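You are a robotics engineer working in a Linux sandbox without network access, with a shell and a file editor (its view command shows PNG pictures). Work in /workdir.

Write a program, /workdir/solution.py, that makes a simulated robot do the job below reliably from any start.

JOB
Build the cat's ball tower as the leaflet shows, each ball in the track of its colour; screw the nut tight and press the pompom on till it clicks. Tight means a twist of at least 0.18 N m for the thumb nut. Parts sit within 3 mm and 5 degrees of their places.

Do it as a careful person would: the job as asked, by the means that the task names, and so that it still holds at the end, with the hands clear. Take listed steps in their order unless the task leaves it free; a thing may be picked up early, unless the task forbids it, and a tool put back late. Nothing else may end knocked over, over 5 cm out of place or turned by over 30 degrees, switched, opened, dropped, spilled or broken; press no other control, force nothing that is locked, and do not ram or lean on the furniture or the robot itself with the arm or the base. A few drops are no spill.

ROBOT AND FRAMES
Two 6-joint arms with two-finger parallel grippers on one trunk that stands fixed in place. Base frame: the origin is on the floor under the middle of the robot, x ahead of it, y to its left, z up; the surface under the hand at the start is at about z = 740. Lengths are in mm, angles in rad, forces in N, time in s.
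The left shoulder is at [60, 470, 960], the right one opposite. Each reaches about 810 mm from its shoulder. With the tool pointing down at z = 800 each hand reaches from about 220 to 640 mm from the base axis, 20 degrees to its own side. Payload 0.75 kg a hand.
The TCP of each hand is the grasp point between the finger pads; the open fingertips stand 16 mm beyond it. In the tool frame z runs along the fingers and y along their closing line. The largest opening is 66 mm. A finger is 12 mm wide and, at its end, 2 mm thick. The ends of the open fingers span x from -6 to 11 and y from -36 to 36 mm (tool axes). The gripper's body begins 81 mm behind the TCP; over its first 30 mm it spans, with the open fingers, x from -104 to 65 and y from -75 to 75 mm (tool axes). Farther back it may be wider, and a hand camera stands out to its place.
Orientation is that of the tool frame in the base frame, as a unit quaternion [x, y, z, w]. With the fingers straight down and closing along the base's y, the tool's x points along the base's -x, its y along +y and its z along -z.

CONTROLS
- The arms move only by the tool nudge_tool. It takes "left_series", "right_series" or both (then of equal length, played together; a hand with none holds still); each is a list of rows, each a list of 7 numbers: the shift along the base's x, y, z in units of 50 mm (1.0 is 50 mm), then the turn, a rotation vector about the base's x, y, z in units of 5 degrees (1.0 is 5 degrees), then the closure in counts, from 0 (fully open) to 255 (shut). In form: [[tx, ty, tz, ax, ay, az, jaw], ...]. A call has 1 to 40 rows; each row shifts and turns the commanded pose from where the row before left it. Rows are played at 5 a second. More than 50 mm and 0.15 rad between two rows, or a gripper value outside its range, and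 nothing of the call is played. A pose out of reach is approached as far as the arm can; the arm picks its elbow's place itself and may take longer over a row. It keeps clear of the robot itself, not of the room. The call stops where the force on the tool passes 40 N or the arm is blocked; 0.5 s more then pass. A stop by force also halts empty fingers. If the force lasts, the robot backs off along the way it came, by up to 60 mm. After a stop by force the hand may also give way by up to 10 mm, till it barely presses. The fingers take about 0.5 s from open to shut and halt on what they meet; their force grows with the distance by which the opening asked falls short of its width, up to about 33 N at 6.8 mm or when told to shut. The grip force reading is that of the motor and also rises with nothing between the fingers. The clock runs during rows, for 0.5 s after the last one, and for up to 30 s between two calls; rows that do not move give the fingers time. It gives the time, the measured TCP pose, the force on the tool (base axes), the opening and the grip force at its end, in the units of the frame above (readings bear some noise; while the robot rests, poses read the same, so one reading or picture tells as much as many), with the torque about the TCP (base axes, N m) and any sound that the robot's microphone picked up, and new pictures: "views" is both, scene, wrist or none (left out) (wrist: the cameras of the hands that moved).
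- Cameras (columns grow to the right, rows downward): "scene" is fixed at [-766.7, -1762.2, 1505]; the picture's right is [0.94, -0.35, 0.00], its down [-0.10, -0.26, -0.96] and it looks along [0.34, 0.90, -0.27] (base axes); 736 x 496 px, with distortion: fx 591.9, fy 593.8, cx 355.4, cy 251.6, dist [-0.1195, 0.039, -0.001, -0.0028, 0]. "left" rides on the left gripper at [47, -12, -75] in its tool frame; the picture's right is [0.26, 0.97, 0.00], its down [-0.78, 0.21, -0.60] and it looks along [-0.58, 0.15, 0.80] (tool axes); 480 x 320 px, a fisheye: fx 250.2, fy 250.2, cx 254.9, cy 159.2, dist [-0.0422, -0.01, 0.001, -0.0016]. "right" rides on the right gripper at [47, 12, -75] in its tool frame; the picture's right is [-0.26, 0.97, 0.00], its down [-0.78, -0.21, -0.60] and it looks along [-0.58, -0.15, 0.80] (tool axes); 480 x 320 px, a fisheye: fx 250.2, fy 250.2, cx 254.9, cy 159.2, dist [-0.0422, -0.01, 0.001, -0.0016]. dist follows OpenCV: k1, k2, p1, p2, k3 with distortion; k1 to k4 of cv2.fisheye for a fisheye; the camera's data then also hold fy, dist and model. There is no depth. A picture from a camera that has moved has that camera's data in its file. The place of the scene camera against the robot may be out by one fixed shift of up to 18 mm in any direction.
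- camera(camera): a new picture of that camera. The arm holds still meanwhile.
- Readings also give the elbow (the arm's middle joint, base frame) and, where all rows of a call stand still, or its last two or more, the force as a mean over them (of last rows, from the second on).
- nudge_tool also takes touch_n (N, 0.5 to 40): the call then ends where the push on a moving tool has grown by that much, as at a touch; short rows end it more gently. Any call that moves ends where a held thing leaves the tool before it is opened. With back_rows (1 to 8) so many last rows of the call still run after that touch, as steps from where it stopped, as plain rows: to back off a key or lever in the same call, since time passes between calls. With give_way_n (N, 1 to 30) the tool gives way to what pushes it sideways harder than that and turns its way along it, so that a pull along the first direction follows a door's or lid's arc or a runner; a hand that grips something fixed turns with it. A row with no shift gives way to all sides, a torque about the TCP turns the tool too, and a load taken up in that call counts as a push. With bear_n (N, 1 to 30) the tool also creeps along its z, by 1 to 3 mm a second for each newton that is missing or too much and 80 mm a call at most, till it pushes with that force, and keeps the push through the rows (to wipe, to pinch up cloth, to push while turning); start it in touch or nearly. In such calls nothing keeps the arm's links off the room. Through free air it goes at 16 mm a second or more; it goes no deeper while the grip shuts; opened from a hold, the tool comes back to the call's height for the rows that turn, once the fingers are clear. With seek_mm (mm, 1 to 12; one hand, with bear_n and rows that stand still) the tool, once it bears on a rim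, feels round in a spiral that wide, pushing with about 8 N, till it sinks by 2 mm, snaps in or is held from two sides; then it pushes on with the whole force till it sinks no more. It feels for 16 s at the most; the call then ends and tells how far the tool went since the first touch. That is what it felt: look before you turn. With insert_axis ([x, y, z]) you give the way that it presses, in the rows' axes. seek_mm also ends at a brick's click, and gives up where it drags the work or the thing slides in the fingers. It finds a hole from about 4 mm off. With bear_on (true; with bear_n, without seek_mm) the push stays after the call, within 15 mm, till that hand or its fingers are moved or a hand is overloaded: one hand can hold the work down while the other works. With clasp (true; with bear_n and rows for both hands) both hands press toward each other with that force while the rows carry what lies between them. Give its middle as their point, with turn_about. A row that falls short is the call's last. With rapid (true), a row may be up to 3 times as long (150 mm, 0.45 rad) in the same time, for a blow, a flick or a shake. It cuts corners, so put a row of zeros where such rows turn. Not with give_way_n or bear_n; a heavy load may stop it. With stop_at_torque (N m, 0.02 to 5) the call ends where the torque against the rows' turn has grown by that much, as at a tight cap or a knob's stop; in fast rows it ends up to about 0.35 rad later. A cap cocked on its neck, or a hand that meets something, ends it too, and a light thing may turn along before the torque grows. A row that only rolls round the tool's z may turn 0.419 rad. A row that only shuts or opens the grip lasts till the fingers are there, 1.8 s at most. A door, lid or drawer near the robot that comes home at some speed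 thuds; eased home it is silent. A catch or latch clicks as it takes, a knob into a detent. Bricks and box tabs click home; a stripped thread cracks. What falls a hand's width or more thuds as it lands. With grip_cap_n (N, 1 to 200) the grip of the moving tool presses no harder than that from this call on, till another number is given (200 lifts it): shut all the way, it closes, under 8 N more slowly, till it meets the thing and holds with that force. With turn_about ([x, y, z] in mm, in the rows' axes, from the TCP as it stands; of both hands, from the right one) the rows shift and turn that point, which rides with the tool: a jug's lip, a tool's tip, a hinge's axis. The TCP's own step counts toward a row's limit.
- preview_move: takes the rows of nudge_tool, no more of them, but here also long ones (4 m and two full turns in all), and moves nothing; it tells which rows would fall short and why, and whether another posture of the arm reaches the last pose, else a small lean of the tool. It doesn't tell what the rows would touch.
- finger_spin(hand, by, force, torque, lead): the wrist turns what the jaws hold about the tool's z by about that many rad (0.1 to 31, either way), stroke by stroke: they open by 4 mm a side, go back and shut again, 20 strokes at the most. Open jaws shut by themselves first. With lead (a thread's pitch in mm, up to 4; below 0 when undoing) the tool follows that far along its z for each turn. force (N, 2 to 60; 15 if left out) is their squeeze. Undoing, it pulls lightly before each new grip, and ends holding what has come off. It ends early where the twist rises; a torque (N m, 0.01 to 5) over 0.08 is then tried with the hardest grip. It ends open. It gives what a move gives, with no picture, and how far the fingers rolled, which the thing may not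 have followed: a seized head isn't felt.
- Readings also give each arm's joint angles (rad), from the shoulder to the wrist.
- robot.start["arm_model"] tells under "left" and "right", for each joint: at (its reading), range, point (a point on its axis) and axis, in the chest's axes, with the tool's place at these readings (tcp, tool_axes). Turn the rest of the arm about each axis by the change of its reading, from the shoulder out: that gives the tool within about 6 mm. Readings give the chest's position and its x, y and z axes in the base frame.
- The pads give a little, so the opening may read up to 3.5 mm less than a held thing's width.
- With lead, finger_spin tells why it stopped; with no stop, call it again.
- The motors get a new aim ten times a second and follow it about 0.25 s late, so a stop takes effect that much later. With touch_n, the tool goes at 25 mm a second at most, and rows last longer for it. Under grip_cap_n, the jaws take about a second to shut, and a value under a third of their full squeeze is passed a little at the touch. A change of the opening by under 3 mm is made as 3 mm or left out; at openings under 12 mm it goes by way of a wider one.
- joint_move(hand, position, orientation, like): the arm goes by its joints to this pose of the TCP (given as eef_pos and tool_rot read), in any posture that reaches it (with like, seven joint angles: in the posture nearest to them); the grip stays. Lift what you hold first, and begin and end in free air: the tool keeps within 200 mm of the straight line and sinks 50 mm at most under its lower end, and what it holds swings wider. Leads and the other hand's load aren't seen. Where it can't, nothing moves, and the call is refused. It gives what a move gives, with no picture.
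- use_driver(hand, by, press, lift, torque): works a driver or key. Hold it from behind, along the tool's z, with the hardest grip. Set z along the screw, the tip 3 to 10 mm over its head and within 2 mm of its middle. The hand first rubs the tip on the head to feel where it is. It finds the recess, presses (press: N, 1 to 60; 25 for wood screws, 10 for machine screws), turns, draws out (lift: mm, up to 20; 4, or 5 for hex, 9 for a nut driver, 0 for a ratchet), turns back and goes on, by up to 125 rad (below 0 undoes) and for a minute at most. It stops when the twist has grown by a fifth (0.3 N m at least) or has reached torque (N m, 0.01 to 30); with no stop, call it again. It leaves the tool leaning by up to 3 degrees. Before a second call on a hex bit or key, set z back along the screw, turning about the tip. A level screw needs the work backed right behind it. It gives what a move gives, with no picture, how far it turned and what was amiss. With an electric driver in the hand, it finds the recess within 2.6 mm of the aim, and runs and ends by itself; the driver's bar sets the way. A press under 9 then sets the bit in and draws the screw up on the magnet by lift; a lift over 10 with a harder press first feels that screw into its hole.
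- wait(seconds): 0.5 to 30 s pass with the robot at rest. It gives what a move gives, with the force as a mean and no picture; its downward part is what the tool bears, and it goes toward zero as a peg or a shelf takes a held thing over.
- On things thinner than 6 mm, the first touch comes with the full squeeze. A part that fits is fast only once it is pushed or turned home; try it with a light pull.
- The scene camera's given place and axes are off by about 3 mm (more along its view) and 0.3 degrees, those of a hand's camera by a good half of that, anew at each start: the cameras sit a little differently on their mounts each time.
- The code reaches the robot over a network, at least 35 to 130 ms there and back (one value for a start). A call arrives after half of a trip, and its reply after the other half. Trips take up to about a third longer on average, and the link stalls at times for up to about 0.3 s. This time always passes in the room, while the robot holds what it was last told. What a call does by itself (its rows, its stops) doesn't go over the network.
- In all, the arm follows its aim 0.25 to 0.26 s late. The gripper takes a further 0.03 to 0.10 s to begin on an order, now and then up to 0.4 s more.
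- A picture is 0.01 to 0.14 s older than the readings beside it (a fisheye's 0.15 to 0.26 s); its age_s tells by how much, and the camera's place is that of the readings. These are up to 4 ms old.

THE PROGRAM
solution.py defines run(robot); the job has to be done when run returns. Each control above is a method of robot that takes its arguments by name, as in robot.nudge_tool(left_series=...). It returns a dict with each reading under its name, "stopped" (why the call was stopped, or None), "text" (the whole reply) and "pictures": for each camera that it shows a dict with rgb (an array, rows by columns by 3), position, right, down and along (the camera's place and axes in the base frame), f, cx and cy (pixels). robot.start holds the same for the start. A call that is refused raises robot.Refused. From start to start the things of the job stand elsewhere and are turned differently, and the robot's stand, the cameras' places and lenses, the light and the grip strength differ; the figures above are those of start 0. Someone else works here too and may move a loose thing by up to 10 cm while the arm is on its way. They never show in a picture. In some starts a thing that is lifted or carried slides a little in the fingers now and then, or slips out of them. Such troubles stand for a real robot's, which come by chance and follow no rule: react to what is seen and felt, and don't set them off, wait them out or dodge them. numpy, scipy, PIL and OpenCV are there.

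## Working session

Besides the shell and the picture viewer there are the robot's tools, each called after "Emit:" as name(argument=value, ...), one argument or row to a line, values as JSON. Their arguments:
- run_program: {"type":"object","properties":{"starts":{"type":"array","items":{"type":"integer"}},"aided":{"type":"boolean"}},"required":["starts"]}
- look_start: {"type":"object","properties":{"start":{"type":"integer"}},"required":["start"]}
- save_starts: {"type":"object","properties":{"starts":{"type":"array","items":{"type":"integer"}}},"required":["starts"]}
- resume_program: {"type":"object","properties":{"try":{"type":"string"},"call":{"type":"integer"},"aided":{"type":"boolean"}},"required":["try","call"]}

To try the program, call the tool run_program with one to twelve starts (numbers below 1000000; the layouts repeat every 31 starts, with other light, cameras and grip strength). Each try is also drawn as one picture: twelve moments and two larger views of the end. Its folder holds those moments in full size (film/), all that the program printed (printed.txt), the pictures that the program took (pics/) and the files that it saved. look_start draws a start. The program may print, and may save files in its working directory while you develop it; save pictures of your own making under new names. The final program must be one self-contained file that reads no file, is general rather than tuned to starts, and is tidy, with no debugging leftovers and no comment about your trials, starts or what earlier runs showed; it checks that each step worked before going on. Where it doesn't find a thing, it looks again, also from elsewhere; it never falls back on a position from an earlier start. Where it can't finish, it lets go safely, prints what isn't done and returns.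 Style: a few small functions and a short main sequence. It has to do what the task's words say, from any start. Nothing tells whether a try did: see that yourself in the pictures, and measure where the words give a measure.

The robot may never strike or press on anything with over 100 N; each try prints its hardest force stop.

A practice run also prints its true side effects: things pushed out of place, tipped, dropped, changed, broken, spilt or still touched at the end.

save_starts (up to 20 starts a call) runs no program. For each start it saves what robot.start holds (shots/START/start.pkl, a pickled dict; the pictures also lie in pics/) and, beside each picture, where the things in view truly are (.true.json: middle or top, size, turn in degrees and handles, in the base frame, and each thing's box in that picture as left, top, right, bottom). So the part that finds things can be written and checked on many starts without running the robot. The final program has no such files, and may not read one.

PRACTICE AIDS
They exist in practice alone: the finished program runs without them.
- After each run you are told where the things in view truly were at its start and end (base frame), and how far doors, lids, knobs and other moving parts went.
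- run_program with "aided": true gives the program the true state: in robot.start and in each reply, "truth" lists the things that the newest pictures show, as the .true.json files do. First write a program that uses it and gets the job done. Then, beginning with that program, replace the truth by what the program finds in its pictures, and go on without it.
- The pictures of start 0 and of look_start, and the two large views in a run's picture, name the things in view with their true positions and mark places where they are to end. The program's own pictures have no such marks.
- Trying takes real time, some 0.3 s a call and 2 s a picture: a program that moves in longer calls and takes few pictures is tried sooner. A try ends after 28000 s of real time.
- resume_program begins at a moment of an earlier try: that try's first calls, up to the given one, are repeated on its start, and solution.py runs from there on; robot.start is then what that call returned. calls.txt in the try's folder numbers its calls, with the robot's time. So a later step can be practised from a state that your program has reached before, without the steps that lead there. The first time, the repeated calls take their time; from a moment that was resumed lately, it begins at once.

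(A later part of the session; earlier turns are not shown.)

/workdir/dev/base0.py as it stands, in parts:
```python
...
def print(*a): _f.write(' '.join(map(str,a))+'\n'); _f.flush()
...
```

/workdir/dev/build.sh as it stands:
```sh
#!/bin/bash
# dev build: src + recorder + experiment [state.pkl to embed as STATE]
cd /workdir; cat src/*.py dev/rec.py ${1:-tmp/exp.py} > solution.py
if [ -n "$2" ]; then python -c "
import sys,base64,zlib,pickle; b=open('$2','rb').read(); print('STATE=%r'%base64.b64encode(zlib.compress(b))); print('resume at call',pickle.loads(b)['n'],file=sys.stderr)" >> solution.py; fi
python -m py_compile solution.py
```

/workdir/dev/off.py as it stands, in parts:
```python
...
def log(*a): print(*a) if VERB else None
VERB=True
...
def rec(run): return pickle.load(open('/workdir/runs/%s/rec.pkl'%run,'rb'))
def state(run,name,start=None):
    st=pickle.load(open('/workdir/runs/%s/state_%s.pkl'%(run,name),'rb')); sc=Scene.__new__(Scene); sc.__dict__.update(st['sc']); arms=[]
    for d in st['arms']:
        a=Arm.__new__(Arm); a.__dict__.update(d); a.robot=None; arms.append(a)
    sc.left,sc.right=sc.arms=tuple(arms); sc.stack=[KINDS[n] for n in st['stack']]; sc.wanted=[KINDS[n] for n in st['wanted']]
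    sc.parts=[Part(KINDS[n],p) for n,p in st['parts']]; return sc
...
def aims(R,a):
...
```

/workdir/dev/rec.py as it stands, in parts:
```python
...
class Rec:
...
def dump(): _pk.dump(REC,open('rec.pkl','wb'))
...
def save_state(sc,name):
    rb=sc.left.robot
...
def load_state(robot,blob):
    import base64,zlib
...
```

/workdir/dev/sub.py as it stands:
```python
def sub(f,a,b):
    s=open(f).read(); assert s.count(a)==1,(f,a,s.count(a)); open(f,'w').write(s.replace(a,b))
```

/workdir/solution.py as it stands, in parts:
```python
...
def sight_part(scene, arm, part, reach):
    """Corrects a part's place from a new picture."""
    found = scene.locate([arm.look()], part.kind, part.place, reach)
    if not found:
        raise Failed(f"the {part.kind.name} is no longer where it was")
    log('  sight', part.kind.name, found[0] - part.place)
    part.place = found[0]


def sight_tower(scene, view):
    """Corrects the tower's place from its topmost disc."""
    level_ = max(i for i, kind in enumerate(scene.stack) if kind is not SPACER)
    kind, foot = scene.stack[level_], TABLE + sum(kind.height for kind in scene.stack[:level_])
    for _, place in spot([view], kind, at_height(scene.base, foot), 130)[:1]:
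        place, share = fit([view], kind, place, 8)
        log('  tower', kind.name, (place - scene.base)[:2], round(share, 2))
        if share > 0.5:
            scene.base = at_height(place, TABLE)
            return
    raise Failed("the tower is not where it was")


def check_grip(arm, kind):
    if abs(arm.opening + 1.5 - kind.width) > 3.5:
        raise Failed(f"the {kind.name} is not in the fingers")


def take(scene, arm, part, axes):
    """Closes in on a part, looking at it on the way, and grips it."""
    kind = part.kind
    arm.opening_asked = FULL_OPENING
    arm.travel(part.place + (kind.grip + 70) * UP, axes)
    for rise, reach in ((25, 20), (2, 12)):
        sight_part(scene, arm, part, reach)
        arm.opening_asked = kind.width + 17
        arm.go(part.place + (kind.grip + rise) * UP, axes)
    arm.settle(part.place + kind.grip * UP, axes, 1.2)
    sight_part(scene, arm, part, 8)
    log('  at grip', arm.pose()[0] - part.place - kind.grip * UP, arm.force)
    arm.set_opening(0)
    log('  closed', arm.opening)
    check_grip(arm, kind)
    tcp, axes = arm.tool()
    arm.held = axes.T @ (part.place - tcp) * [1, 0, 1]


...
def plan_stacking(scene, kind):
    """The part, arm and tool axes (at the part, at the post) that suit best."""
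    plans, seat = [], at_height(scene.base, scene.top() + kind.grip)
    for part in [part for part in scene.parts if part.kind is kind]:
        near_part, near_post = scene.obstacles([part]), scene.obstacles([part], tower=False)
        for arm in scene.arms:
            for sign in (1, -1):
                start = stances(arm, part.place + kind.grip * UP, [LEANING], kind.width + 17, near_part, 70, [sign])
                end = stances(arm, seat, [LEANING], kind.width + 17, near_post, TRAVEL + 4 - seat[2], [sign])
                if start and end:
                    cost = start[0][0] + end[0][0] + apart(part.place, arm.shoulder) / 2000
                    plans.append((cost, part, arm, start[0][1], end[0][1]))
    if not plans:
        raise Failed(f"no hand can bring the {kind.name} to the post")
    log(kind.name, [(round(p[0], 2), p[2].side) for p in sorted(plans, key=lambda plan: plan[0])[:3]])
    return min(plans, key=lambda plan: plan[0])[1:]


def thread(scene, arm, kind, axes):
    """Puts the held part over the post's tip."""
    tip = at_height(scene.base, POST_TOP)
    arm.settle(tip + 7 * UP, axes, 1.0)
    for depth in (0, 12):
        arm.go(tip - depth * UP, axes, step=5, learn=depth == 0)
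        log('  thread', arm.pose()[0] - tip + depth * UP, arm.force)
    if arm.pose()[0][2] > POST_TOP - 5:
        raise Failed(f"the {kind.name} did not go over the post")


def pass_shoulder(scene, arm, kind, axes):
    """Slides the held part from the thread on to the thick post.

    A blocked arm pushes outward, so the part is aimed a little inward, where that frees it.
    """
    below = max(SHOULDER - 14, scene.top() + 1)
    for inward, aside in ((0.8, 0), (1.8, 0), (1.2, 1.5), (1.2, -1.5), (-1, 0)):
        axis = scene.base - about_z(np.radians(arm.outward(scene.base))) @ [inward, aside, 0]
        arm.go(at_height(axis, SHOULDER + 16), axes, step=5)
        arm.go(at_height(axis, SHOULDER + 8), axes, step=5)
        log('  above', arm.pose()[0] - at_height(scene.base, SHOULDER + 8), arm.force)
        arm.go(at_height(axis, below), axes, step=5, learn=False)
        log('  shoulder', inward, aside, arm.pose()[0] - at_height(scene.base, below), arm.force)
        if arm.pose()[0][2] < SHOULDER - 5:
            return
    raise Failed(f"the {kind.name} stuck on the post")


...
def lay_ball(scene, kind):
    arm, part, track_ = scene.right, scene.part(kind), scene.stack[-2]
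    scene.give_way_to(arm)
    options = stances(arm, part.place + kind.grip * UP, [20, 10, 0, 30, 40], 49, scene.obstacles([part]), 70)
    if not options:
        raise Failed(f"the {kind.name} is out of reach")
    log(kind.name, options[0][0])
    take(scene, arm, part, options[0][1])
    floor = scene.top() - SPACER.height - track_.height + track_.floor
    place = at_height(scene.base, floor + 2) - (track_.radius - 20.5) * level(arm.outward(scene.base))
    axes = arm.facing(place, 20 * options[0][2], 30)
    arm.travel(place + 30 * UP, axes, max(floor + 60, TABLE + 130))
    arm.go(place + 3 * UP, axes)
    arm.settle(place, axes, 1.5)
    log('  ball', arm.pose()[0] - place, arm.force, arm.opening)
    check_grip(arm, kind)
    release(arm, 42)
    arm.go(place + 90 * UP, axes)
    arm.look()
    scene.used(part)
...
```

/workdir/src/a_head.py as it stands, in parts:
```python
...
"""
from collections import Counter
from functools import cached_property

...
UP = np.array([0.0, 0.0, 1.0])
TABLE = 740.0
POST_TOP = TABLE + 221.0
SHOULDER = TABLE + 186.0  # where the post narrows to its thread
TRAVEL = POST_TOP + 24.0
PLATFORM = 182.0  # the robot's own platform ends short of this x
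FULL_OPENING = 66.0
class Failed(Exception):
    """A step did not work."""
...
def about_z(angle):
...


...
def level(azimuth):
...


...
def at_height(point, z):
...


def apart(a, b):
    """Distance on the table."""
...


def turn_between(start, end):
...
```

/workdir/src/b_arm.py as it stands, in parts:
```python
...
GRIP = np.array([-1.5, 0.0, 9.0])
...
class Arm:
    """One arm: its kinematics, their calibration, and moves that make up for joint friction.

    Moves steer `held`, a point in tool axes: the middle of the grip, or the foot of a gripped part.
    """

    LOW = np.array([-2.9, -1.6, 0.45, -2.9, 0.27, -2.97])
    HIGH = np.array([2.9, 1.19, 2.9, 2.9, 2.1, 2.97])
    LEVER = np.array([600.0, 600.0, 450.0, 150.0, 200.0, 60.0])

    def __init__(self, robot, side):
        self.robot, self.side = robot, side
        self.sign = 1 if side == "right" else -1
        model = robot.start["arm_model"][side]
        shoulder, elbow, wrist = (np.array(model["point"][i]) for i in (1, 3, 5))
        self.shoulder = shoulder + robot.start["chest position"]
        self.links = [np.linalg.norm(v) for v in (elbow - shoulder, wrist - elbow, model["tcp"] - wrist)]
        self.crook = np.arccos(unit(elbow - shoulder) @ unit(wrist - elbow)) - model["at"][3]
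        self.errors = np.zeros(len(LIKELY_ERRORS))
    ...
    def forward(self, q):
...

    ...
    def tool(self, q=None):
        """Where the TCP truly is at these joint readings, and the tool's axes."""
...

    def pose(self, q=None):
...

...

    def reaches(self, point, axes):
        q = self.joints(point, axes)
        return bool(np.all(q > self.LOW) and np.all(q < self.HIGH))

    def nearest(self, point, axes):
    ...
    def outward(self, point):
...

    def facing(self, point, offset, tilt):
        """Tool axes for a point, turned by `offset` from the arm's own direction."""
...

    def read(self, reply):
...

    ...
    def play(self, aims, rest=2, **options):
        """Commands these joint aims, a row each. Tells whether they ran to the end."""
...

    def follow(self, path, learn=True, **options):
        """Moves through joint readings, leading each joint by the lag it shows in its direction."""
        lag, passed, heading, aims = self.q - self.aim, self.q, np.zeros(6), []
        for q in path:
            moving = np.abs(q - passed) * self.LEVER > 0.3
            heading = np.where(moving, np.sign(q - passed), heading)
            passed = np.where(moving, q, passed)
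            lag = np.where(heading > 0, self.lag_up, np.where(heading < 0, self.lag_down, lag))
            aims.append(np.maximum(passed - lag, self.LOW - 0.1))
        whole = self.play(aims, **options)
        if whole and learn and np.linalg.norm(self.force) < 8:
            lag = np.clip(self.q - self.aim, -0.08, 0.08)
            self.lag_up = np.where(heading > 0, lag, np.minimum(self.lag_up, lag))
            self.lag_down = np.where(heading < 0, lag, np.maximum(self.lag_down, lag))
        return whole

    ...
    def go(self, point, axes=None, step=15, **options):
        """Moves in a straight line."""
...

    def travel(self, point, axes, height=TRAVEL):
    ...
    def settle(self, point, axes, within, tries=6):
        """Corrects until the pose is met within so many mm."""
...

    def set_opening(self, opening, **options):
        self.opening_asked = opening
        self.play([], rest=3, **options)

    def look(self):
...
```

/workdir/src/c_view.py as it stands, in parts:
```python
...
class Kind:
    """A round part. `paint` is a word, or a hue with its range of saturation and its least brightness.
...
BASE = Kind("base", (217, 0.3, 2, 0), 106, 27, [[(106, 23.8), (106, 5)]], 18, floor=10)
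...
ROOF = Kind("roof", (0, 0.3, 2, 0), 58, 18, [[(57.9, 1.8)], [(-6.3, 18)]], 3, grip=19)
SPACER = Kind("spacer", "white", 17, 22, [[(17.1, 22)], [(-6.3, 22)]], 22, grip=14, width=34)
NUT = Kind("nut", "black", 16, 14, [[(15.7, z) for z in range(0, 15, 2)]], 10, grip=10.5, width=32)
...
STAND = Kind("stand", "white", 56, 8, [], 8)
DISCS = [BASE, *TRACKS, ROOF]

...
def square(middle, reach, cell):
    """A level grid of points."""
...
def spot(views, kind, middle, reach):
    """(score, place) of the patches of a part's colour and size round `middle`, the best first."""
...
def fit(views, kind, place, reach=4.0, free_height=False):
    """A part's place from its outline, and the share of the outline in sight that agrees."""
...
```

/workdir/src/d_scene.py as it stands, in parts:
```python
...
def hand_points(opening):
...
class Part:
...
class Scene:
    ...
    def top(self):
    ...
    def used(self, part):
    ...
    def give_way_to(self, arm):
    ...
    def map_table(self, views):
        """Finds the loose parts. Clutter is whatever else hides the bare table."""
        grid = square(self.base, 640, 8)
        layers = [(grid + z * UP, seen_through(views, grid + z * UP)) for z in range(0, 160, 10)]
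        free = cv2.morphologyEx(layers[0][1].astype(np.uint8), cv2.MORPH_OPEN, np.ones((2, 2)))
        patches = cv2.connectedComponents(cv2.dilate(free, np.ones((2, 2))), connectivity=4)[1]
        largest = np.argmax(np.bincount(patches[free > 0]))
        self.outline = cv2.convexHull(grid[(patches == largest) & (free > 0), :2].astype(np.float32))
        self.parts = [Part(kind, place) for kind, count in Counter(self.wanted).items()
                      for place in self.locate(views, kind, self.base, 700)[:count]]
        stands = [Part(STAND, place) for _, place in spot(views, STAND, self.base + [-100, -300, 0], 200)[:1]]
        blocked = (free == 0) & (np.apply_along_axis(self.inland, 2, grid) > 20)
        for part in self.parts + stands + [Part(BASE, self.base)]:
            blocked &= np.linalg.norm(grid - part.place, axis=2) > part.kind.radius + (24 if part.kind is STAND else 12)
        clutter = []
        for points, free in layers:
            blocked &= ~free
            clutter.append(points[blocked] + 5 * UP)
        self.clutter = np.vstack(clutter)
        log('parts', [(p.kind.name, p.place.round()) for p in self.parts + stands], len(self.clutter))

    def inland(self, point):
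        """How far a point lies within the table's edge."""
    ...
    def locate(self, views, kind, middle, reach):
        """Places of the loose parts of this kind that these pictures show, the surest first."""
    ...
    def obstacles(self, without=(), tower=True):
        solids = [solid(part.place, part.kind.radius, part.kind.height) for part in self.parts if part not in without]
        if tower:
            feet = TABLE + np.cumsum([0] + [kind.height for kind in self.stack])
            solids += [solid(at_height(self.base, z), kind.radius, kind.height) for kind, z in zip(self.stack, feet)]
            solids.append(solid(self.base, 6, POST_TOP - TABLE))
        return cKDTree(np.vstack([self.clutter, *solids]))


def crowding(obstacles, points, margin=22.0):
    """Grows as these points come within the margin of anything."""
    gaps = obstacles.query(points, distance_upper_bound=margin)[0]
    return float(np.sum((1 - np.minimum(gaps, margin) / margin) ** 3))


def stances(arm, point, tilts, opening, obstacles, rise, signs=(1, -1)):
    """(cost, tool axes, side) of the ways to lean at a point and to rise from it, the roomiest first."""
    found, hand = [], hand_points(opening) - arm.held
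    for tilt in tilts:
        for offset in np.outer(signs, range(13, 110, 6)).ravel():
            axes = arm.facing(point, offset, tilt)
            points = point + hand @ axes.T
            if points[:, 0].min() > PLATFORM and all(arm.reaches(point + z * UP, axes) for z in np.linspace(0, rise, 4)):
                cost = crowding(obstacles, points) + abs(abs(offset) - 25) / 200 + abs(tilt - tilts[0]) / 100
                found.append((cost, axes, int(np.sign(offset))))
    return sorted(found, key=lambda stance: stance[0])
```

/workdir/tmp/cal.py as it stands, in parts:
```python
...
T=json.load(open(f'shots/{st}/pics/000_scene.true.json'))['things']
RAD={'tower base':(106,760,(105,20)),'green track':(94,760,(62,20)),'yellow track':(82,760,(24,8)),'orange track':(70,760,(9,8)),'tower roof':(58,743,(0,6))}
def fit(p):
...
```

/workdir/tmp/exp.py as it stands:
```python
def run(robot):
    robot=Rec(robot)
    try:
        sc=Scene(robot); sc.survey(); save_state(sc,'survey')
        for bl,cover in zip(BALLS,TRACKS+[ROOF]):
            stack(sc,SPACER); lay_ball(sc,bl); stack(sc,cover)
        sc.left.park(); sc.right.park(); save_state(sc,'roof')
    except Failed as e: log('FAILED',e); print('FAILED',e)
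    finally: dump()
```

```bash
cd /workdir
cat > src/e_steps.py <<'E'


# ---------------------------------------------------------------- handling parts

# At this tilt the hand clears both the post and the table.
LEANING = 44


def sight_part(scene, arm, part, reach):
    """Corrects a part's place from a new picture."""
    views = [arm.look()]
    place, share = fit(views, part.kind, part.place, 4)
    if share < 0.7 or apart(place, part.place) > 4:
        found = scene.locate(views, part.kind, part.place, reach)
        if not found and (share < 0.4 or apart(place, part.place) > 4):
            raise Failed(f"the {part.kind.name} is no longer where it was")
        place = found[0] if found else place
    log('  sight', part.kind.name, place - part.place, round(share, 2))
    part.place = place


def sight_tower(scene, view):
    """Corrects the tower's place from its topmost disc."""
    storey = max(i for i, kind in enumerate(scene.stack) if kind in DISCS)
    kind, foot = scene.stack[storey], TABLE + sum(kind.height for kind in scene.stack[:storey])
    for _, place in spot([view], kind, at_height(scene.base, foot), 130)[:1]:
        place, share = fit([view], kind, place, 8)
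        log('  tower', kind.name, (place - scene.base)[:2], round(share, 2))
        if share > 0.5:
            scene.base = at_height(place, TABLE)
            return
    raise Failed("the tower is not where it was")


def visit_tower(scene, arm, axes):
    scene.give_way_to(arm)
    arm.opening_asked = FULL_OPENING
    arm.travel(at_height(scene.base, TRAVEL), axes)
    sight_tower(scene, arm.look())


def check_grip(arm, kind):
    if abs(arm.opening + 1.5 - kind.width) > 3.5:
        raise Failed(f"the {kind.name} is not in the fingers")


def grip(arm, kind, foot):
    arm.set_opening(0)
    log('  closed', arm.opening)
    check_grip(arm, kind)
    tcp, axes = arm.tool()
    arm.held = axes.T @ (foot - tcp) * [1, 0, 1]


def release(arm, opening):
    arm.set_opening(opening)
    arm.held = GRIP


def take(scene, arm, part, axes):
    """Closes in on a part, looking at it on the way, and grips it."""
    kind = part.kind
    scene.give_way_to(arm)
    arm.opening_asked = FULL_OPENING
    arm.travel(part.place + (kind.grip + 70) * UP, axes)
    for rise, reach in ((25, 20), (3, 12)):
        sight_part(scene, arm, part, reach)
        arm.opening_asked = kind.width + 17
        if not arm.sink(part.place + (kind.grip + rise) * UP, axes, within=4):
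            raise Failed(f"the hand met something on its way to the {kind.name}")
    arm.settle(part.place + kind.grip * UP, axes, 1.2)
    sight_part(scene, arm, part, 8)
    log('  at grip', arm.pose()[0] - part.place - kind.grip * UP, arm.force)
    grip(arm, kind, part.place)


def put_down(arm, part, place, axes):
    arm.travel(place + 25 * UP, axes, TABLE + 110)
    arm.sink(place + 6 * UP, axes)
    arm.sink(place - UP, axes)
    log('  put', arm.pose()[0] - place, arm.force)
    check_grip(arm, part.kind)
    part.place = at_height(arm.pose()[0], TABLE)
    release(arm, part.kind.width + 17)
    arm.go(arm.pose()[0] + 60 * UP, axes)


def set_aside(scene, part, places, tilts=(LEANING,)):
    """Moves a part to the nearest of these places that a hand can take it to."""
    kind, obstacles = part.kind, scene.obstacles([part])
    places = places[np.argsort(np.linalg.norm(places - part.place, axis=1))]
    for limit in (0.6, 3, np.inf):
        for arm in sorted(scene.arms, key=lambda arm: apart(arm.shoulder, part.place)):
            for start in stances(arm, part.place + kind.grip * UP, tilts, kind.width + 17, obstacles, 70)[:1]:
                for place in places[:60]:
                    for end in stances(arm, place + kind.grip * UP, [start.tilt], kind.width + 17, obstacles, 70, [start.sign])[:1]:
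                        if end.cost < limit:
                            log('aside', kind.name, arm.side, place, start.cost, start.tilt, end.cost)
                            take(scene, arm, part, start.axes)
                            return put_down(arm, part, place, end.axes)
    raise Failed(f"no place to set the {kind.name} aside was found")


# ---------------------------------------------------------------- moving the tower

def carry_tower(scene, place):
    """Lifts the tower a little by its post and stands it at another place."""
    arm, height = scene.right, POST.grip * UP
    options = stances(arm, scene.base + height, [LEANING], 30, scene.obstacles(tower=False), TRAVEL - TABLE - POST.grip)
    options = [stance for stance in options if arm.reaches(at_height(place, TRAVEL), stance.axes)]
    if not options:
        raise Failed("the tower is out of reach")
    axes = options[0].axes
    visit_tower(scene, arm, axes)
    arm.opening_asked = 30
    arm.go(scene.base + height, axes)
    arm.settle(scene.base + height, axes, 1.0)
    grip(arm, POST, scene.base)
    for point in (scene.base + 14 * UP, scene.base + 14 * UP, place + 14 * UP):
        arm.go(point, axes, step=5)
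        log('  carry', arm.pose()[0] - point, arm.force, arm.opening)
    arm.sink(place, axes, step=5)
    log('  carried', arm.pose()[0] - place, arm.force, arm.opening)
    scene.base = at_height(arm.pose()[0], TABLE)
    release(arm, 40)
    visit_tower(scene, arm, axes)


def place_tower(scene, shortfall):
    """Moves the tower to where `shortfall`, in mm of reach, is least. Sets aside what is in the way."""
    if shortfall(scene.base) <= 0:
        return
    movable = [part for part in scene.parts if part.kind in (SPACER, ROOF, NUT)]

    def in_the_way(part, place):
        return min(apart(part.place, point) for point in np.linspace(scene.base, place, 5)[1:]) < BASE.radius + part.kind.radius + 7

    def cost(place):
        return max(shortfall(place) + 12, 0) + apart(place, scene.base) / 20 + 14 * sum(in_the_way(part, place) for part in movable)

    places = scene.free_places(BASE.radius, scene.obstacles(movable, tower=False), swept=True)
    place = min([scene.base, *places], key=cost)
    log('place tower', place - scene.base, shortfall(scene.base), shortfall(place))
    for part in [part for part in movable if in_the_way(part, place)]:
        spots = scene.free_places(part.kind.radius + 20, scene.obstacles([part]))
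        set_aside(scene, part, spots[np.linalg.norm(spots - place, axis=1) > BASE.radius + part.kind.radius + 30])
    if place is not scene.base:
        carry_tower(scene, place)


# ---------------------------------------------------------------- stacking

def plan_stacking(scene, kind):
    """The part, arm and tool axes (at the part, at the post) that suit best."""
    plans, seat = [], at_height(scene.base, scene.top() + kind.grip)
    for part in [part for part in scene.parts if part.kind is kind]:
        near_part, near_post = scene.obstacles([part]), scene.obstacles([part], tower=False)
        for arm in scene.arms:
            for sign in (1, -1):
                start = stances(arm, part.place + kind.grip * UP, [LEANING], kind.width + 17, near_part, 70, [sign])
                end = stances(arm, seat, [LEANING], kind.width + 17, near_post, TRAVEL + 4 - seat[2], [sign])
                if start and end:
                    cost = start[0].cost + end[0].cost + apart(part.place, arm.shoulder) / 2000
                    plans.append((cost, part, arm, start[0].axes, end[0].axes))
    if not plans:
        raise Failed(f"no hand can bring the {kind.name} to the post")
    log(kind.name, [(round(float(p[0]), 2), p[2].side) for p in sorted(plans, key=lambda plan: plan[0])[:3]])
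    return min(plans, key=lambda plan: plan[0])[1:]


def thread(scene, arm, kind, axes):
    """Slides the held part over the post's tip and shoulder, and down to its seat.

    A blocked arm pushes outward, so the part is aimed a little inward, where that frees it.
    """
    for inward, aside in ((0.8, 0), (1.8, 0), (1.2, 1.8), (1.2, -1.8), (-1.2, 0)):
        axis = scene.base - about_z(np.radians(arm.outward(scene.base))) @ [inward, aside, 0]
        if arm.pose()[0][2] > POST_TOP - 6:
            arm.settle(at_height(axis, POST_TOP + 7), axes, 1.2)
        elif arm.pose()[0][2] < SHOULDER + 10:
            arm.go(at_height(axis, SHOULDER + 18), axes, step=5)
        if arm.sink(at_height(axis, max(SHOULDER - 12, scene.top() + 3)), axes, step=12, within=3):
            break
        log('  STUCK', inward, aside, arm.pose()[0] - at_height(scene.base, 0), arm.force)
        check_grip(arm, kind)
        arm.go(arm.pose()[0] + 6 * UP, axes)
    else:
        raise Failed(f"the {kind.name} did not go over the post")
    arm.sink(at_height(scene.base, scene.top() + 7), axes, within=3)
    arm.sink(at_height(scene.base, scene.top()), axes)
    log('  seat', arm.pose()[0] - at_height(scene.base, scene.top()), arm.force)
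    check_grip(arm, kind)
    if arm.pose()[0][2] > scene.top() + 5:
        raise Failed(f"the {kind.name} stuck on the post")


def stack(scene, kind):
    part, arm, at_part, at_post = plan_stacking(scene, kind)
    visit_tower(scene, arm, at_post)
    take(scene, arm, part, at_part)
    log('  inhand', fit([arm.look()], kind, arm.pose()[0], 4, True)[0] - arm.pose()[0])
    arm.travel(at_height(scene.base, POST_TOP + 14), at_post, POST_TOP + 14)
    check_grip(arm, kind)
    log('  inhand', fit([arm.look()], kind, arm.pose()[0], 4, True)[0] - arm.pose()[0], arm.opening)
    thread(scene, arm, kind, at_post)
    release(arm, kind.width + 14)
    arm.go(at_height(scene.base, TRAVEL), at_post)
    scene.used(part)
    scene.stack.append(kind)
    log('  truth', arm.look() and [(t['name'], t['centre'], t['tilt']) for t in arm.robot.truth or [] if apart(t['centre'], scene.base) < 14 and t['name'] in ('tower base', kind.name, 'tower ' + kind.name)])


def lay_ball(scene, kind):
    arm, part, track_ = scene.right, scene.part(kind), scene.stack[-2]
    options = stances(arm, part.place + kind.grip * UP, [20, 10, 0, 30, 40], 49, scene.obstacles([part]), 70)
    if not options:
        raise Failed(f"the {kind.name} is out of reach")
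    log(kind.name, options[0].cost, options[0].tilt)
    take(scene, arm, part, options[0].axes)
    floor = scene.top() - SPACER.height - track_.height + track_.floor
    place = at_height(scene.base, floor + 2) - (track_.radius - 20.5) * level(arm.outward(scene.base))
    axes = arm.facing(place, 20 * options[0].sign, 30)
    arm.travel(place + 30 * UP, axes, max(floor + 60, TABLE + 130))
    arm.sink(place + 3 * UP, axes)
    arm.settle(place, axes, 1.5)
    log('  ball', arm.pose()[0] - place, arm.force, arm.opening)
    check_grip(arm, kind)
    release(arm, 42)
    arm.go(place + 90 * UP, axes)
    arm.look()
    scene.used(part)
E
python - <<'E'
exec(open('dev/sub.py').read())
sub('src/a_head.py','from collections import Counter\n','from collections import Counter, namedtuple\n')
sub('src/c_view.py','''DISCS = [''','''POST = Kind("post", None, 6, POST_TOP - TABLE, [], 0, grip=POST_TOP - TABLE - 13, width=8)
DISCS = [''')
sub('src/b_arm.py','''        if whole and learn and np.linalg.norm(self.force) < 8:''','''        if whole and not self.touching():''')
sub('src/b_arm.py','''    def follow(self, path, learn=True, **options):''','''    def touching(self):
        """Whether the force is more than friction and a carried load account for."""
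        return self.force[2] > 5 or np.linalg.norm(self.force) > 11

    def follow(self, path, **options):''')
sub('src/b_arm.py','''    def set_opening(self''','''    def sink(self, point, axes, step=30, within=1.5):
        """Goes down to a point step by step. Tells whether it got there before it met something."""
        for _ in range(int((self.pose()[0][2] - point[2]) / step) + 5):
            z = self.pose()[0][2]
            if z < point[2] + within:
                return True
            whole = self.go(at_height(point, max(z - step, point[2])), axes, step=step / 3)
            log('      sink', self.pose()[0] - at_height(point, max(z - step, point[2])), round(self.pose()[0][2]), self.force)
            if not whole or self.force[2] > 5:
                break
        return self.pose()[0][2] < point[2] + within

    def set_opening(self''')
sub('src/d_scene.py','''        stands = [Part(STAND, place) for _, place in spot(views, STAND, self.base + [-100, -300, 0], 200)[:1]]
''','''        self.parts += [Part(STAND, place) for _, place in spot(views, STAND, self.base + [-100, -300, 0], 200)[:1]]
''')
sub('src/d_scene.py','for part in self.parts + stands + [Part','for part in self.parts + [Part')
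sub('src/d_scene.py','for p in self.parts + stands]','for p in self.parts]')
sub('src/d_scene.py','''        return cKDTree(np.vstack([self.clutter, *solids]))
''','''        return cKDTree(np.vstack([self.clutter, *solids]))

    def free_places(self, radius, obstacles, swept=False):
        """Places on the table with this much room; if `swept`, also all the way from the tower."""
        places = square(self.base, 200 if swept else 450, 6 if swept else 15).reshape(-1, 3)
        places = places[(places[:, 0] > PLATFORM + radius) & [self.inland(place) > radius - 15 for place in places]]
        ways = np.linspace(places, self.base, 5)[:4] if swept else places[None]
        return places[obstacles.query(ways + 10 * UP)[0].min(0) > radius + 6]
''')
s=open('src/d_scene.py').read(); a=s.index('def stances(')
s=s[:a]+'''Stance = namedtuple("Stance", "cost axes tilt sign")


def stances(arm, point, tilts, opening, obstacles, rise, signs=(1, -1)):
    """The ways to lean at a point and to rise from it, the roomiest first."""
    found, hand = [], hand_points(opening) - GRIP
    for tilt in tilts:
        for offset in np.outer(signs, range(13, 180 if tilt < 25 else 110, 6)).ravel():
            axes = arm.facing(point, offset, tilt)
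            points, joints = point + hand @ axes.T, [arm.joints(point + z * UP, axes) for z in np.linspace(0, rise, 4)]
            if points[:, 0].min() > PLATFORM and all(map(arm.allows, joints)):
                stretch = max(0.8 - min(q[2] for q in joints), 0)
                cost = crowding(obstacles, points) + abs(abs(offset) - 25) / 200 + abs(tilt - tilts[0]) / 100 + 3 * stretch
                found.append(Stance(cost, axes, tilt, int(np.sign(offset))))
    return sorted(found, key=lambda stance: stance.cost)
'''
open('src/d_scene.py','w').write(s)
sub('src/b_arm.py','''    def reaches(self, point, axes):
        q = self.joints(point, axes)
        return bool(np.all(q > self.LOW) and np.all(q < self.HIGH))
''','''    def allows(self, q):
        return bool(np.all(q > self.LOW) and np.all(q < self.HIGH))

    def reaches(self, point, axes):
        return self.allows(self.joints(point, axes))
''')
sub('tmp/exp.py',"        for bl,cover","        place_tower(sc,lambda place: max(apart(place, arm.shoulder) for arm in sc.arms) - 675); save_state(sc,'placed')\n        for bl,cover")
E
python - <<'E'
exec(open('dev/off.py').read()); import time
for s in (3,8):
    sc=state('012_start%d'%s,'survey'); sc.parts.append(Part(STAND,sc.base+[-130,-335,0]))
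    carry_tower=lambda sc,p: print('carry',p); take=lambda *a:None; put_down=lambda *a:None
    t=time.time(); place_tower(sc,lambda place: max(apart(place, arm.shoulder) for arm in sc.arms) - 675); print(time.time()-t)
    t=time.time(); place_tower(sc,lambda place: max(apart(place, arm.shoulder) for arm in sc.arms) - 620); print(time.time()-t)
E
dev/build.sh
```

```text
place tower [-30.  18.   0.] 20.25726370067798 -12.199920597832147
carry [454.82 -62.37 740.  ]
0.09687232971191406
place tower [-66.  60.   0.] 75.25726370067798 -12.367265396563425
aside roof right [ 754.82 -410.37  740.  ] 0.0 44 0.5109827592862602
carry [418.82 -20.37 740.  ]
0.5213861465454102
place tower [-24.  24.   0.] 19.2121529121531 -14.413743977106606
carry [457.43 -57.45 740.  ]
0.08297157287597656
place tower [-42.  78.   0.] 74.2121529121531 -13.106419269940375
aside roof left [721.43 248.55 740.  ] 0.39 44 2.527539168445436
carry [439.43  -3.45 740.  ]
0.46097707748413086
```

Emit:
run_program(
  starts=[1,8,13],
  aided=true,
)

```text
start 1: the program ran to its end; ended at 884 s after 374 calls; force stops 0; side effects: none; picture: runs/013_start1/film.png
truly, at the start (base frame, mm): tower base middle [488.0, -32.0, 850.0], turned -90.0 degrees; blue ball middle [487.0, -185.0, 756.0], turned 74.0 degrees; tower spacer middle [367.0, 288.0, 751.0], turned 171.0 degrees; green track middle [500.0, 262.0, 750.0], turned -90.0 degrees; green ball middle [476.0, -437.0, 756.0], turned 14.0 degrees; tower spacer middle [337.0, -23.0, 751.0], turned 167.0 degrees; yellow track middle [525.0, -307.0, 750.0], turned -90.0 degrees; yellow ball middle [427.0, -460.0, 756.0], turned 145.0 degrees; tower spacer middle [315.0, 356.0, 751.0], turned -124.0 degrees; orange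 track middle [372.0, -208.0, 750.0], turned -90.0 degrees; orange ball middle [393.0, -456.0, 756.0], turned -139.0 degrees; tower spacer middle [467.0, 127.0, 751.0], turned -47.0 degrees; tower roof middle [350.0, 137.0, 749.0], turned -91.0 degrees; thumb nut middle [574.0, -459.0, 747.0], turned -82.0 degrees; pompom teaser middle [668.0, -316.0, 752.0], turned 49.0 degrees; ball stand middle [338.0, -357.0, 744.0], turned -90.0 degrees
truly, at the end (base frame, mm): tower base middle [488.0, -33.0, 850.0], turned -90.0 degrees; blue ball middle [428.0, -95.0, 766.0], turned 63.0 degrees; green track middle [488.0, -34.0, 799.0], turned -111.0 degrees; green ball middle [438.0, -88.0, 808.0], turned 57.0 degrees; yellow track middle [489.0, -33.0, 841.0], turned -99.0 degrees; yellow ball middle [447.0, -76.0, 850.0], turned -32.0 degrees; orange track middle [489.0, -33.0, 883.0], turned -84.0 degrees; orange ball middle [454.0, -67.0, 892.0], turned -48.0 degrees; tower roof middle [489.0, -33.0, 924.0], turned -91.0 degrees; thumb nut middle [574.0, -459.0, 747.0], turned -82.0 degrees; pompom teaser middle [668.0, -316.0, 752.0], turned 49.0 degrees; dental chew box middle [350.0, -528.0, 756.0], turned -6.0 degrees; kitten food can middle [345.0, -618.0, 759.0], turned -90.0 degrees; puppy biscuit box middle [445.0, -562.0, 759.0], turned -86.0 degrees; ball stand middle [338.0, -357.0, 744.0], turned -90.0 degrees; address label middle [575.0, -553.0, 815.0], turned -90.0 degrees

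start 8: the program ran to its end; ended at 893 s after 384 calls; force stops 0; side effects: none; picture: runs/013_start8/film.png
truly, at the start (base frame, mm): tower base middle [488.0, -82.0, 850.0], turned -90.0 degrees; blue ball middle [352.0, -493.0, 756.0], turned -163.0 degrees; tower spacer middle [358.0, 237.0, 751.0], turned -173.0 degrees; green track middle [500.0, 212.0, 750.0], turned -90.0 degrees; green ball middle [519.0, -232.0, 756.0], turned -120.0 degrees; tower spacer middle [299.0, 232.0, 751.0], turned -69.0 degrees; yellow track middle [525.0, -357.0, 750.0], turned -90.0 degrees; yellow ball middle [548.0, -486.0, 756.0], turned 124.0 degrees; tower spacer middle [323.0, -49.0, 751.0], turned -72.0 degrees; orange track middle [372.0, -258.0, 750.0], turned -90.0 degrees; orange ball middle [365.0, -433.0, 760.0], turned -66.0 degrees; tower spacer middle [362.0, 318.0, 751.0], turned 82.0 degrees; tower roof middle [335.0, 86.0, 749.0], turned -90.0 degrees; thumb nut middle [765.0, -369.0, 747.0], turned 42.0 degrees; pompom teaser middle [455.0, -463.0, 752.0], turned 127.0 degrees; ball stand middle [357.0, -404.0, 744.0], turned -90.0 degrees
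truly, at the end (base frame, mm): tower base middle [468.0, -68.0, 850.0], turned -98.0 degrees; blue ball middle [407.0, -128.0, 766.0], turned -54.0 degrees; green track middle [468.0, -68.0, 799.0], turned -131.0 degrees; green ball middle [416.0, -121.0, 808.0], turned -107.0 degrees; yellow track middle [468.0, -68.0, 841.0], turned 1.0 degrees; yellow ball middle [425.0, -111.0, 850.0], turned 176.0 degrees; orange track middle [468.0, -68.0, 883.0], turned -85.0 degrees; orange ball middle [432.0, -102.0, 892.0], turned -27.0 degrees; tower roof middle [468.0, -68.0, 924.0], turned -89.0 degrees; thumb nut middle [765.0, -369.0, 747.0], turned 42.0 degrees; pompom teaser middle [455.0, -463.0, 752.0], turned 127.0 degrees; dental chew box middle [350.0, -578.0, 756.0], turned -6.0 degrees; ball stand middle [357.0, -404.0, 744.0], turned -91.0 degrees; puppy biscuit box middle [445.0, -612.0, 759.0], turned -86.0 degrees; kitten food can middle [345.0, -668.0, 759.0], turned -90.0 degrees; address label middle [575.0, -603.0, 815.0], turned -90.0 degrees

start 13: the program ran to its end; ended at 149 s after 43 calls; force stops 0; side effects: none; picture: runs/013_start13/film.png
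truly, at the start (base frame, mm): tower base middle [588.0, -82.0, 850.0], turned -90.0 degrees; blue ball middle [531.0, -480.0, 756.0], turned 145.0 degrees; tower spacer middle [431.0, -24.0, 751.0], turned -100.0 degrees; green track middle [614.0, 273.0, 750.0], turned -7.0 degrees; green ball middle [388.0, -360.0, 756.0], turned -173.0 degrees; tower spacer middle [414.0, 218.0, 751.0], turned -14.0 degrees; yellow track middle [625.0, -357.0, 750.0], turned -90.0 degrees; yellow ball middle [389.0, -497.0, 756.0], turned -177.0 degrees; tower spacer middle [419.0, -86.0, 751.0], turned -88.0 degrees; orange track middle [472.0, -258.0, 750.0], turned -90.0 degrees; orange ball middle [692.0, -495.0, 756.0], turned 87.0 degrees; tower spacer middle [576.0, 102.0, 751.0], turned -112.0 degrees; tower roof middle [460.0, 77.0, 749.0], turned -90.0 degrees; thumb nut middle [768.0, -353.0, 747.0], turned -106.0 degrees; pompom teaser middle [597.0, -220.0, 752.0], turned 176.0 degrees; ball stand middle [458.0, -417.0, 744.0], turned -90.0 degrees
truly, at the end (base frame, mm): tower base middle [588.0, -82.0, 850.0], turned -90.0 degrees; blue ball middle [531.0, -480.0, 756.0], turned 145.0 degrees; tower spacer middle [431.0, -24.0, 751.0], turned -100.0 degrees; green track middle [614.0, 273.0, 750.0], turned -7.0 degrees; green ball middle [388.0, -360.0, 756.0], turned -173.0 degrees; tower spacer middle [414.0, 218.0, 751.0], turned -14.0 degrees; yellow track middle [625.0, -357.0, 750.0], turned -90.0 degrees; yellow ball middle [389.0, -497.0, 756.0], turned -177.0 degrees; tower spacer middle [419.0, -86.0, 751.0], turned -88.0 degrees; orange track middle [472.0, -258.0, 750.0], turned -90.0 degrees; orange ball middle [692.0, -495.0, 756.0], turned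 87.0 degrees; tower spacer middle [576.0, 102.0, 751.0], turned -112.0 degrees; tower roof middle [460.0, 77.0, 749.0], turned -90.0 degrees; thumb nut middle [768.0, -353.0, 747.0], turned -106.0 degrees; pompom teaser middle [597.0, -220.0, 752.0], turned 176.0 degrees; dental chew box middle [450.0, -578.0, 756.0], turned -6.0 degrees
FAILED no place to set the roof aside was found
```

```bash
cd /workdir; sed -n '/== state/,$p' runs/013_start8/out.txt | cut -c1-170 | head -75; grep -h -E "STUCK|seat|inhand|state|#" runs/013_start1/out.txt | cut -c1-120; tail -3 runs/013_start13/out.txt | cut -c1-900
```

```text
== state survey call 44
place tower [-24.  24.   0.] 19.341617942497237 -14.282275423834676
  tower base [-0.05 -0.72] 1.0
  closed 7.1
  carry [ -2.09  -6.33 -13.19] [ 0.6  0.1 -7.7] 7.1
  carry [ -4.66  -5.78 -12.67] [  2.3   1.5 -10.9] 7.1
  carry [  0.88 -12.11 -12.48] [ 4.1  0.5 -6.4] 7.1
      sink [ 8.21 -3.44  3.14] 743 [-0.4 -5.2  2.9]
      sink [ 7.92 -1.35  3.39] 743 [ 0.1 -8.3  6. ]
  carried [ 7.92 -1.35  3.39] [ 0.1 -8.3  6. ] 7.1
  tower base [-3.86 -7.89] 1.0
== state placed call 56
spacer [(0.33, 'left'), (0.62, 'left'), (0.72, 'left')]
  tower base [0.47 0.78] 1.0
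  sight spacer [-0.21 -0.64  0.  ] 0.98
      sink [-0.82  0.24 -1.17] 795 [-0.9  0.9  2. ]
      sink [ 1.78 -2.86  1.45] 780 [-1.3 -0.2  1.6]
  sight spacer [ 0.25 -0.29  0.  ] 0.94
      sink [ 0.83 -0.96 -0.5 ] 757 [-0.5  0.9  0.7]
  sight spacer [-0.17 -0.12  0.  ] 0.88
  at grip [ 0.17  0.19 -1.06] [-0.9  1.4  0.7]
  closed 32.6
  inhand [-0.07 -0.78  1.47]
  inhand [-0.66 -0.22  1.71] 32.6
      sink [-0.05  0.18  0.16] 958 [-0.7 -0.5  0.4]
      sink [-0.55 -0.45  0.46] 946 [-0.2  1.   0.9]
      sink [-0.74 -0.44  0.78] 935 [ 0.  -0.8  1.4]
      sink [ 0.15 -0.41  1.21] 924 [ 0.4 -1.3  1.8]
      sink [ 0.92 -0.59  1.95] 916 [ 1.5 -2.4  1.1]
      sink [-0.1  -0.18 -0.12] 886 [ 2.  -1.7  1.3]
      sink [ 0.2   0.17 -0.53] 855 [ 1.5 -1.6  1.2]
      sink [-0.18 -0.24  0.15] 825 [ 1.4 -2.   1.3]
      sink [ 0.31 -0.95  0.5 ] 796 [-3.5  4.6  0.3]
      sink [ 0.15 -0.76  2.08] 776 [-1.   1.   1.3]
      sink [ 0.22 -0.42  0.17] 767 [-1.4  1.3  1.6]
  seat [ 0.22 -0.42  0.17] [-1.4  1.3  1.6]
  truth [('tower base', [468.0, -68.0, 850.0], 0), ('tower spacer', [468.0, -68.0, 778.0], 0)]
blue ball 0.2991361784887055 20
  sight blue ball [-0.14  0.57  0.  ] 1.0
      sink [ 0.68  0.31 -0.19] 797 [0.6 0.2 0.9]
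      sink [ 0.04 -0.93 -0.21] 782 [ 0.5 -0.1  0.8]
  sight blue ball [0.08 0.47 0.  ] 1.0
      sink [-1.22 -0.46 -0.71] 759 [0.2 0.2 0.8]
  sight blue ball [-0.03 -0.29  0.  ] 1.0
  at grip [-0.02  0.06 -0.1 ] [ 0.8 -0.6  1.2]
  closed 30.4
      sink [-1.02 -0.91 -0.34] 755 [-0.3  0.   2.2]
  ball [ 0.15 -0.48 -0.8 ] [-1.  -1.3  2. ] 30.4
green track [(0.56, 'left'), (3.53, 'left')]
  tower base [ 0.13 -0.67] 1.0
  sight green track [ 0.14 -1.29  0.  ] 1.0
      sink [ 4.93 -2.89  4.83] 798 [-1.1  0.4  1. ]
      sink [-0.3   0.76 -0.63] 779 [ 0.3 -0.2  0. ]
  sight green track [ 0.04 -0.18  0.  ] 0.97
      sink [-0.68  0.38 -0.92] 757 [-0.8  1.8  1.5]
  sight green track [-0.08 -0.08  0.  ] 0.99
  at grip [ 0.08 -0.18 -0.63] [ 0.1 -0.3  1.4]
  closed 28.6
  inhand [ 0.   -0.87  0.68]
  inhand [-0.51 -0.62  0.61] 28.6
      sink [-0.12  0.25 -0.43] 957 [ 1.3 -0.9 -0.1]
      sink [-1.09 -0.46  1.57] 946 [ 0.2 -0.5 -0.7]
      sink [0.92 0.31 0.87] 935 [-0.7 -0.1 -0.4]
      sink [ 0.49 -0.43  1.39] 924 [ 0.7 -0.1  1.1]
      sink [ 0.83 -0.4   1.81] 916 [ 2.2 -2.3  0.3]
      sink [ 0.19  0.18 -0.79] 885 [ 2.4 -3.1  1. ]
      sink [0.28 0.21 1.06] 856 [ 2.7 -1.4  0.9]
      sink [ 0.14  0.46 -0.18] 826 [ 2.4 -3.6  0.7]
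      sink [ 0.21  0.94 -0.43] 796 [ 2.6 -1.9  0.3]
      sink [ 0.11  0.22 -0.19] 789 [-0.7  0.9  5.3]
  seat [ 0.11  0.22 -0.19] [-0.7  0.9  5.3]
  truth [('tower base', [468.0, -68.0, 850.0], 0), ('green track', [468.0, -68.0, 799.0], 0)]
spacer [(0.62, 'left'), (0.72, 'left'), (1.83, 'left')]
  tower green track [0.19 0.02] 0.89
  sight spacer [-0.17  0.08  0.  ] 0.95
== state survey call 44
== state placed call 44
  inhand [-0.65 -0.25  0.98]
  inhand [-0.72  0.04  1.43] 32.4
  seat [-0.09  0.26 -0.74] [-2.8  2.2  2.4]
  inhand [-0.61 -0.72  0.14]
  inhand [-0.78 -0.94 -0.38] 28.9
  seat [0.74 0.46 0.77] [-1.3  2.9  0.9]
  inhand [ 0.42 -0.86 -0.15]
  inhand [ 1.01 -1.12  0.5 ] 32.8
  seat [-0.48  0.4   0.61] [-0.4  0.5  0.9]
  inhand [ 0.35  0.01 -0.35]
  inhand [ 0.42  0.5  -1.65] 28.5
  seat [ 0.52  0.23 -0.38] [-6.8 -6.4  2.4]
  inhand [-0.27 -0.69  0.26]
  inhand [-0.25 -0.68  1.25] 32.8
  seat [-0.41  0.17  0.45] [-0.9  0.1  1.5]
  inhand [ 0.57 -0.16 -1.01]
  inhand [ 0.67  0.03 -0.52] 28.5
  seat [-0.25 -0.09  0.07] [-8.3 -6.5  9.7]
  inhand [-0.59 -0.23  0.31]
  inhand [-0.88 -0.81  0.71] 32.4
  seat [0.03 0.11 0.01] [ 0.6 -0.9  2.3]
  inhand [-0.42 -1.32  0.98]
  inhand [-0.43 -2.18 -0.91] 28.1
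  seat [0.16 0.54 0.91] [1.2 0.2 0.4]
== state roof call 374
== state survey call 43
place tower [-78.  66.   0.] 86.77766905140777 -14.877297076996797
FAILED no place to set the roof aside was found
```

```bash
cd /workdir; cat >> dev/off.py <<'E'
def jac(a,q):
    t,ax=a.forward(q); J=np.zeros((6,6))
    for k in range(6):
        d=np.zeros(6); d[k]=1e-5; t2,ax2=a.forward(q+d); J[:3,k]=(t2-t)/1e-2; J[3:,k]=turn_between(ax,ax2)/1e-5
    return J
E
python - <<'E'
exec(open('dev/off.py').read()); VERB=False
X=[]
for run,lo,hi in (('010_start3',88,91),('010_start1',63,66),('013_start8',47,53),('013_start1',44,380)):
    sc=state(run,'survey'); R=rec(run); a=sc.right
    for i,aim,q,r,kw in aims(R,a):
        if lo<=i<=hi:
            tau=jac(a,q).T@np.r_[a.force,r['right_torque']]; X.append(np.r_[q-aim,tau])
            if np.linalg.norm(a.force)>7: print(run,i,a.force,'lag',((q-aim)*1000).round().astype(int),'tau',tau)
X=np.array(X)
for k in range(6): print(k,np.polyfit(X[:,k],X[:,6+k],1),np.corrcoef(X[:,k],X[:,6+k])[0,1].round(2))
E
```

```text
010_start3 88 [1.2 1.  7.4] lag [  0  -4   0   2   2 -11] tau [ 0.7  -4.56 -2.74  0.02 -0.55 -0.13]
010_start3 89 [ 2.2  0.9 20.7] lag [  8 -34  -8   2 -16 -30] tau [  0.67 -12.73  -7.44  -0.24  -1.54  -0.32]
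010_start3 90 [ 5.4  0.9 30.7] lag [ 16 -67 -17   4 -29 -58] tau [  0.88 -19.24 -11.69  -0.41  -2.66  -0.56]
010_start3 91 [ 6.4  2.2 39.7] lag [ 25 -97 -32   0 -32 -87] tau [  1.96 -24.73 -14.86  -0.56  -3.22  -0.92]
010_start1 65 [-5.1 -3.8  9.1] lag [ 3  4 -1 -5  8 -1] tau [ 0.51 -5.16 -1.91 -0.31  0.37 -0.03]
010_start1 66 [-8.7 -8.  19.8] lag [  4 -29 -13 -16   9 -14] tau [  0.25 -11.71  -5.    -1.11   0.39  -0.1 ]
013_start8 48 [-3.1 -3.2  6.9] lag [ 2  6  6  0 -2 -2] tau [-0.03 -3.8  -1.5   0.2   0.22 -0.07]
013_start8 49 [ 0.6  0.1 -7.7] lag [ -5  34  23  -1   0 -18] tau [-0.24  4.22  2.76 -0.54  0.32 -0.04]
013_start8 50 [  2.3   1.5 -10.9] lag [ -5  53  27  -9   5 -17] tau [-0.26  6.16  3.59 -0.81  0.34 -0.09]
013_start8 51 [ 4.1  0.5 -6.4] lag [-20  46  16  -7   3  -9] tau [-1.43  3.65  1.68 -0.66 -0.19 -0.12]
013_start8 53 [ 0.1 -8.3  6. ] lag [-42   3   7  -2  -5  -8] tau [-3.46 -3.35 -1.03 -0.45 -0.48 -0.06]
013_start1 185 [5.  4.5 5.7] lag [ -1   7 -15  -4  -6  13] tau [-0.21 -4.08 -4.37  0.44 -1.56  0.02]
013_start1 187 [6.  5.7 5.2] lag [  0   5 -17  -3  -9  15] tau [-0.13 -3.93 -4.68  0.46 -1.68  0.02]
013_start1 214 [-6.8 -6.4  2.4] lag [  3  16  10 -13  -3  10] tau [ 0.17 -0.44  1.94 -0.31  1.04 -0.01]
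013_start1 291 [-8.3 -6.5  9.7] lag [ 5 17 -6 11 13 -7] tau [ 0.72 -5.17 -0.87 -0.16  0.81 -0.  ]
0 [59.   -0.13] 0.75
1 [163.36  -3.11] 0.86
2 [122.49  -0.33] 0.59
3 [ 2.01 -0.02] 0.08
4 [37.16 -0.05] 0.52
5 [ 5.82 -0.03] 0.75
```

```bash
cd /workdir; python - <<'E'
exec(open('dev/sub.py').read())
sub('src/b_arm.py','''    LEVER = np.array([600.0, 600.0, 450.0, 150.0, 200.0, 60.0])
''','''    LEVER = np.array([600.0, 600.0, 450.0, 150.0, 200.0, 60.0])
    STIFFNESS = 1000 * np.array([80.0, 190.0, 300.0, 70.0, 100.0, 10.5])  # N mm per rad
''')
sub('src/b_arm.py','''    def set_opening(self''','''    def strain(self, force):
        """By how much the joints must be led for the held point to push with this force."""
        here = self.pose()[0]
        levers = np.array([self.pose(self.q + step)[0] - here for step in 1e-4 * np.eye(6)]) / 1e-4
        return levers @ force / self.STIFFNESS

    def set_opening(self''')
E
cat > tmp/e1.py <<'E'
def run(robot):
    robot=Rec(robot)
    try:
        sc=load_state(robot,STATE); arm=sc.right; height=POST.grip*UP
        axes=stances(arm, sc.base + height, [LEANING], 30, sc.obstacles(tower=False), 37)[0].axes
        visit_tower(sc,arm,axes); arm.opening_asked=30
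        arm.go(sc.base+height,axes); arm.settle(sc.base+height,axes,1.0); grip(arm,POST,sc.base+height)
        p0=arm.pose()[0]; a0=arm.q-(arm.lag_up+arm.lag_down)/2; s=arm.strain(UP); print('strain',s*1000,arm.lag_up*1000,arm.lag_down*1000)
        for F in list(range(0,31,3))+[20,10,0]:
            arm.play([a0+F*s],rest=3); d=arm.pose()[0]-p0
            print(F,d,arm.force,((arm.q-arm.aim)*1000).round(),arm.opening)
            if d[2]>12 and F>20: arm.look(); print([(t['name'],t['centre'],t['tilt']) for t in robot.truth if 'base' in t['name']])
        release(arm,40); arm.go(at_height(sc.base,TRAVEL),axes); arm.look()
    except Failed as e: log('FAILED',e); print('FAILED',e)
    finally: dump()
E
dev/build.sh tmp/e1.py runs/013_start8/state_roof.pkl
```

```text
resume at call 384
```

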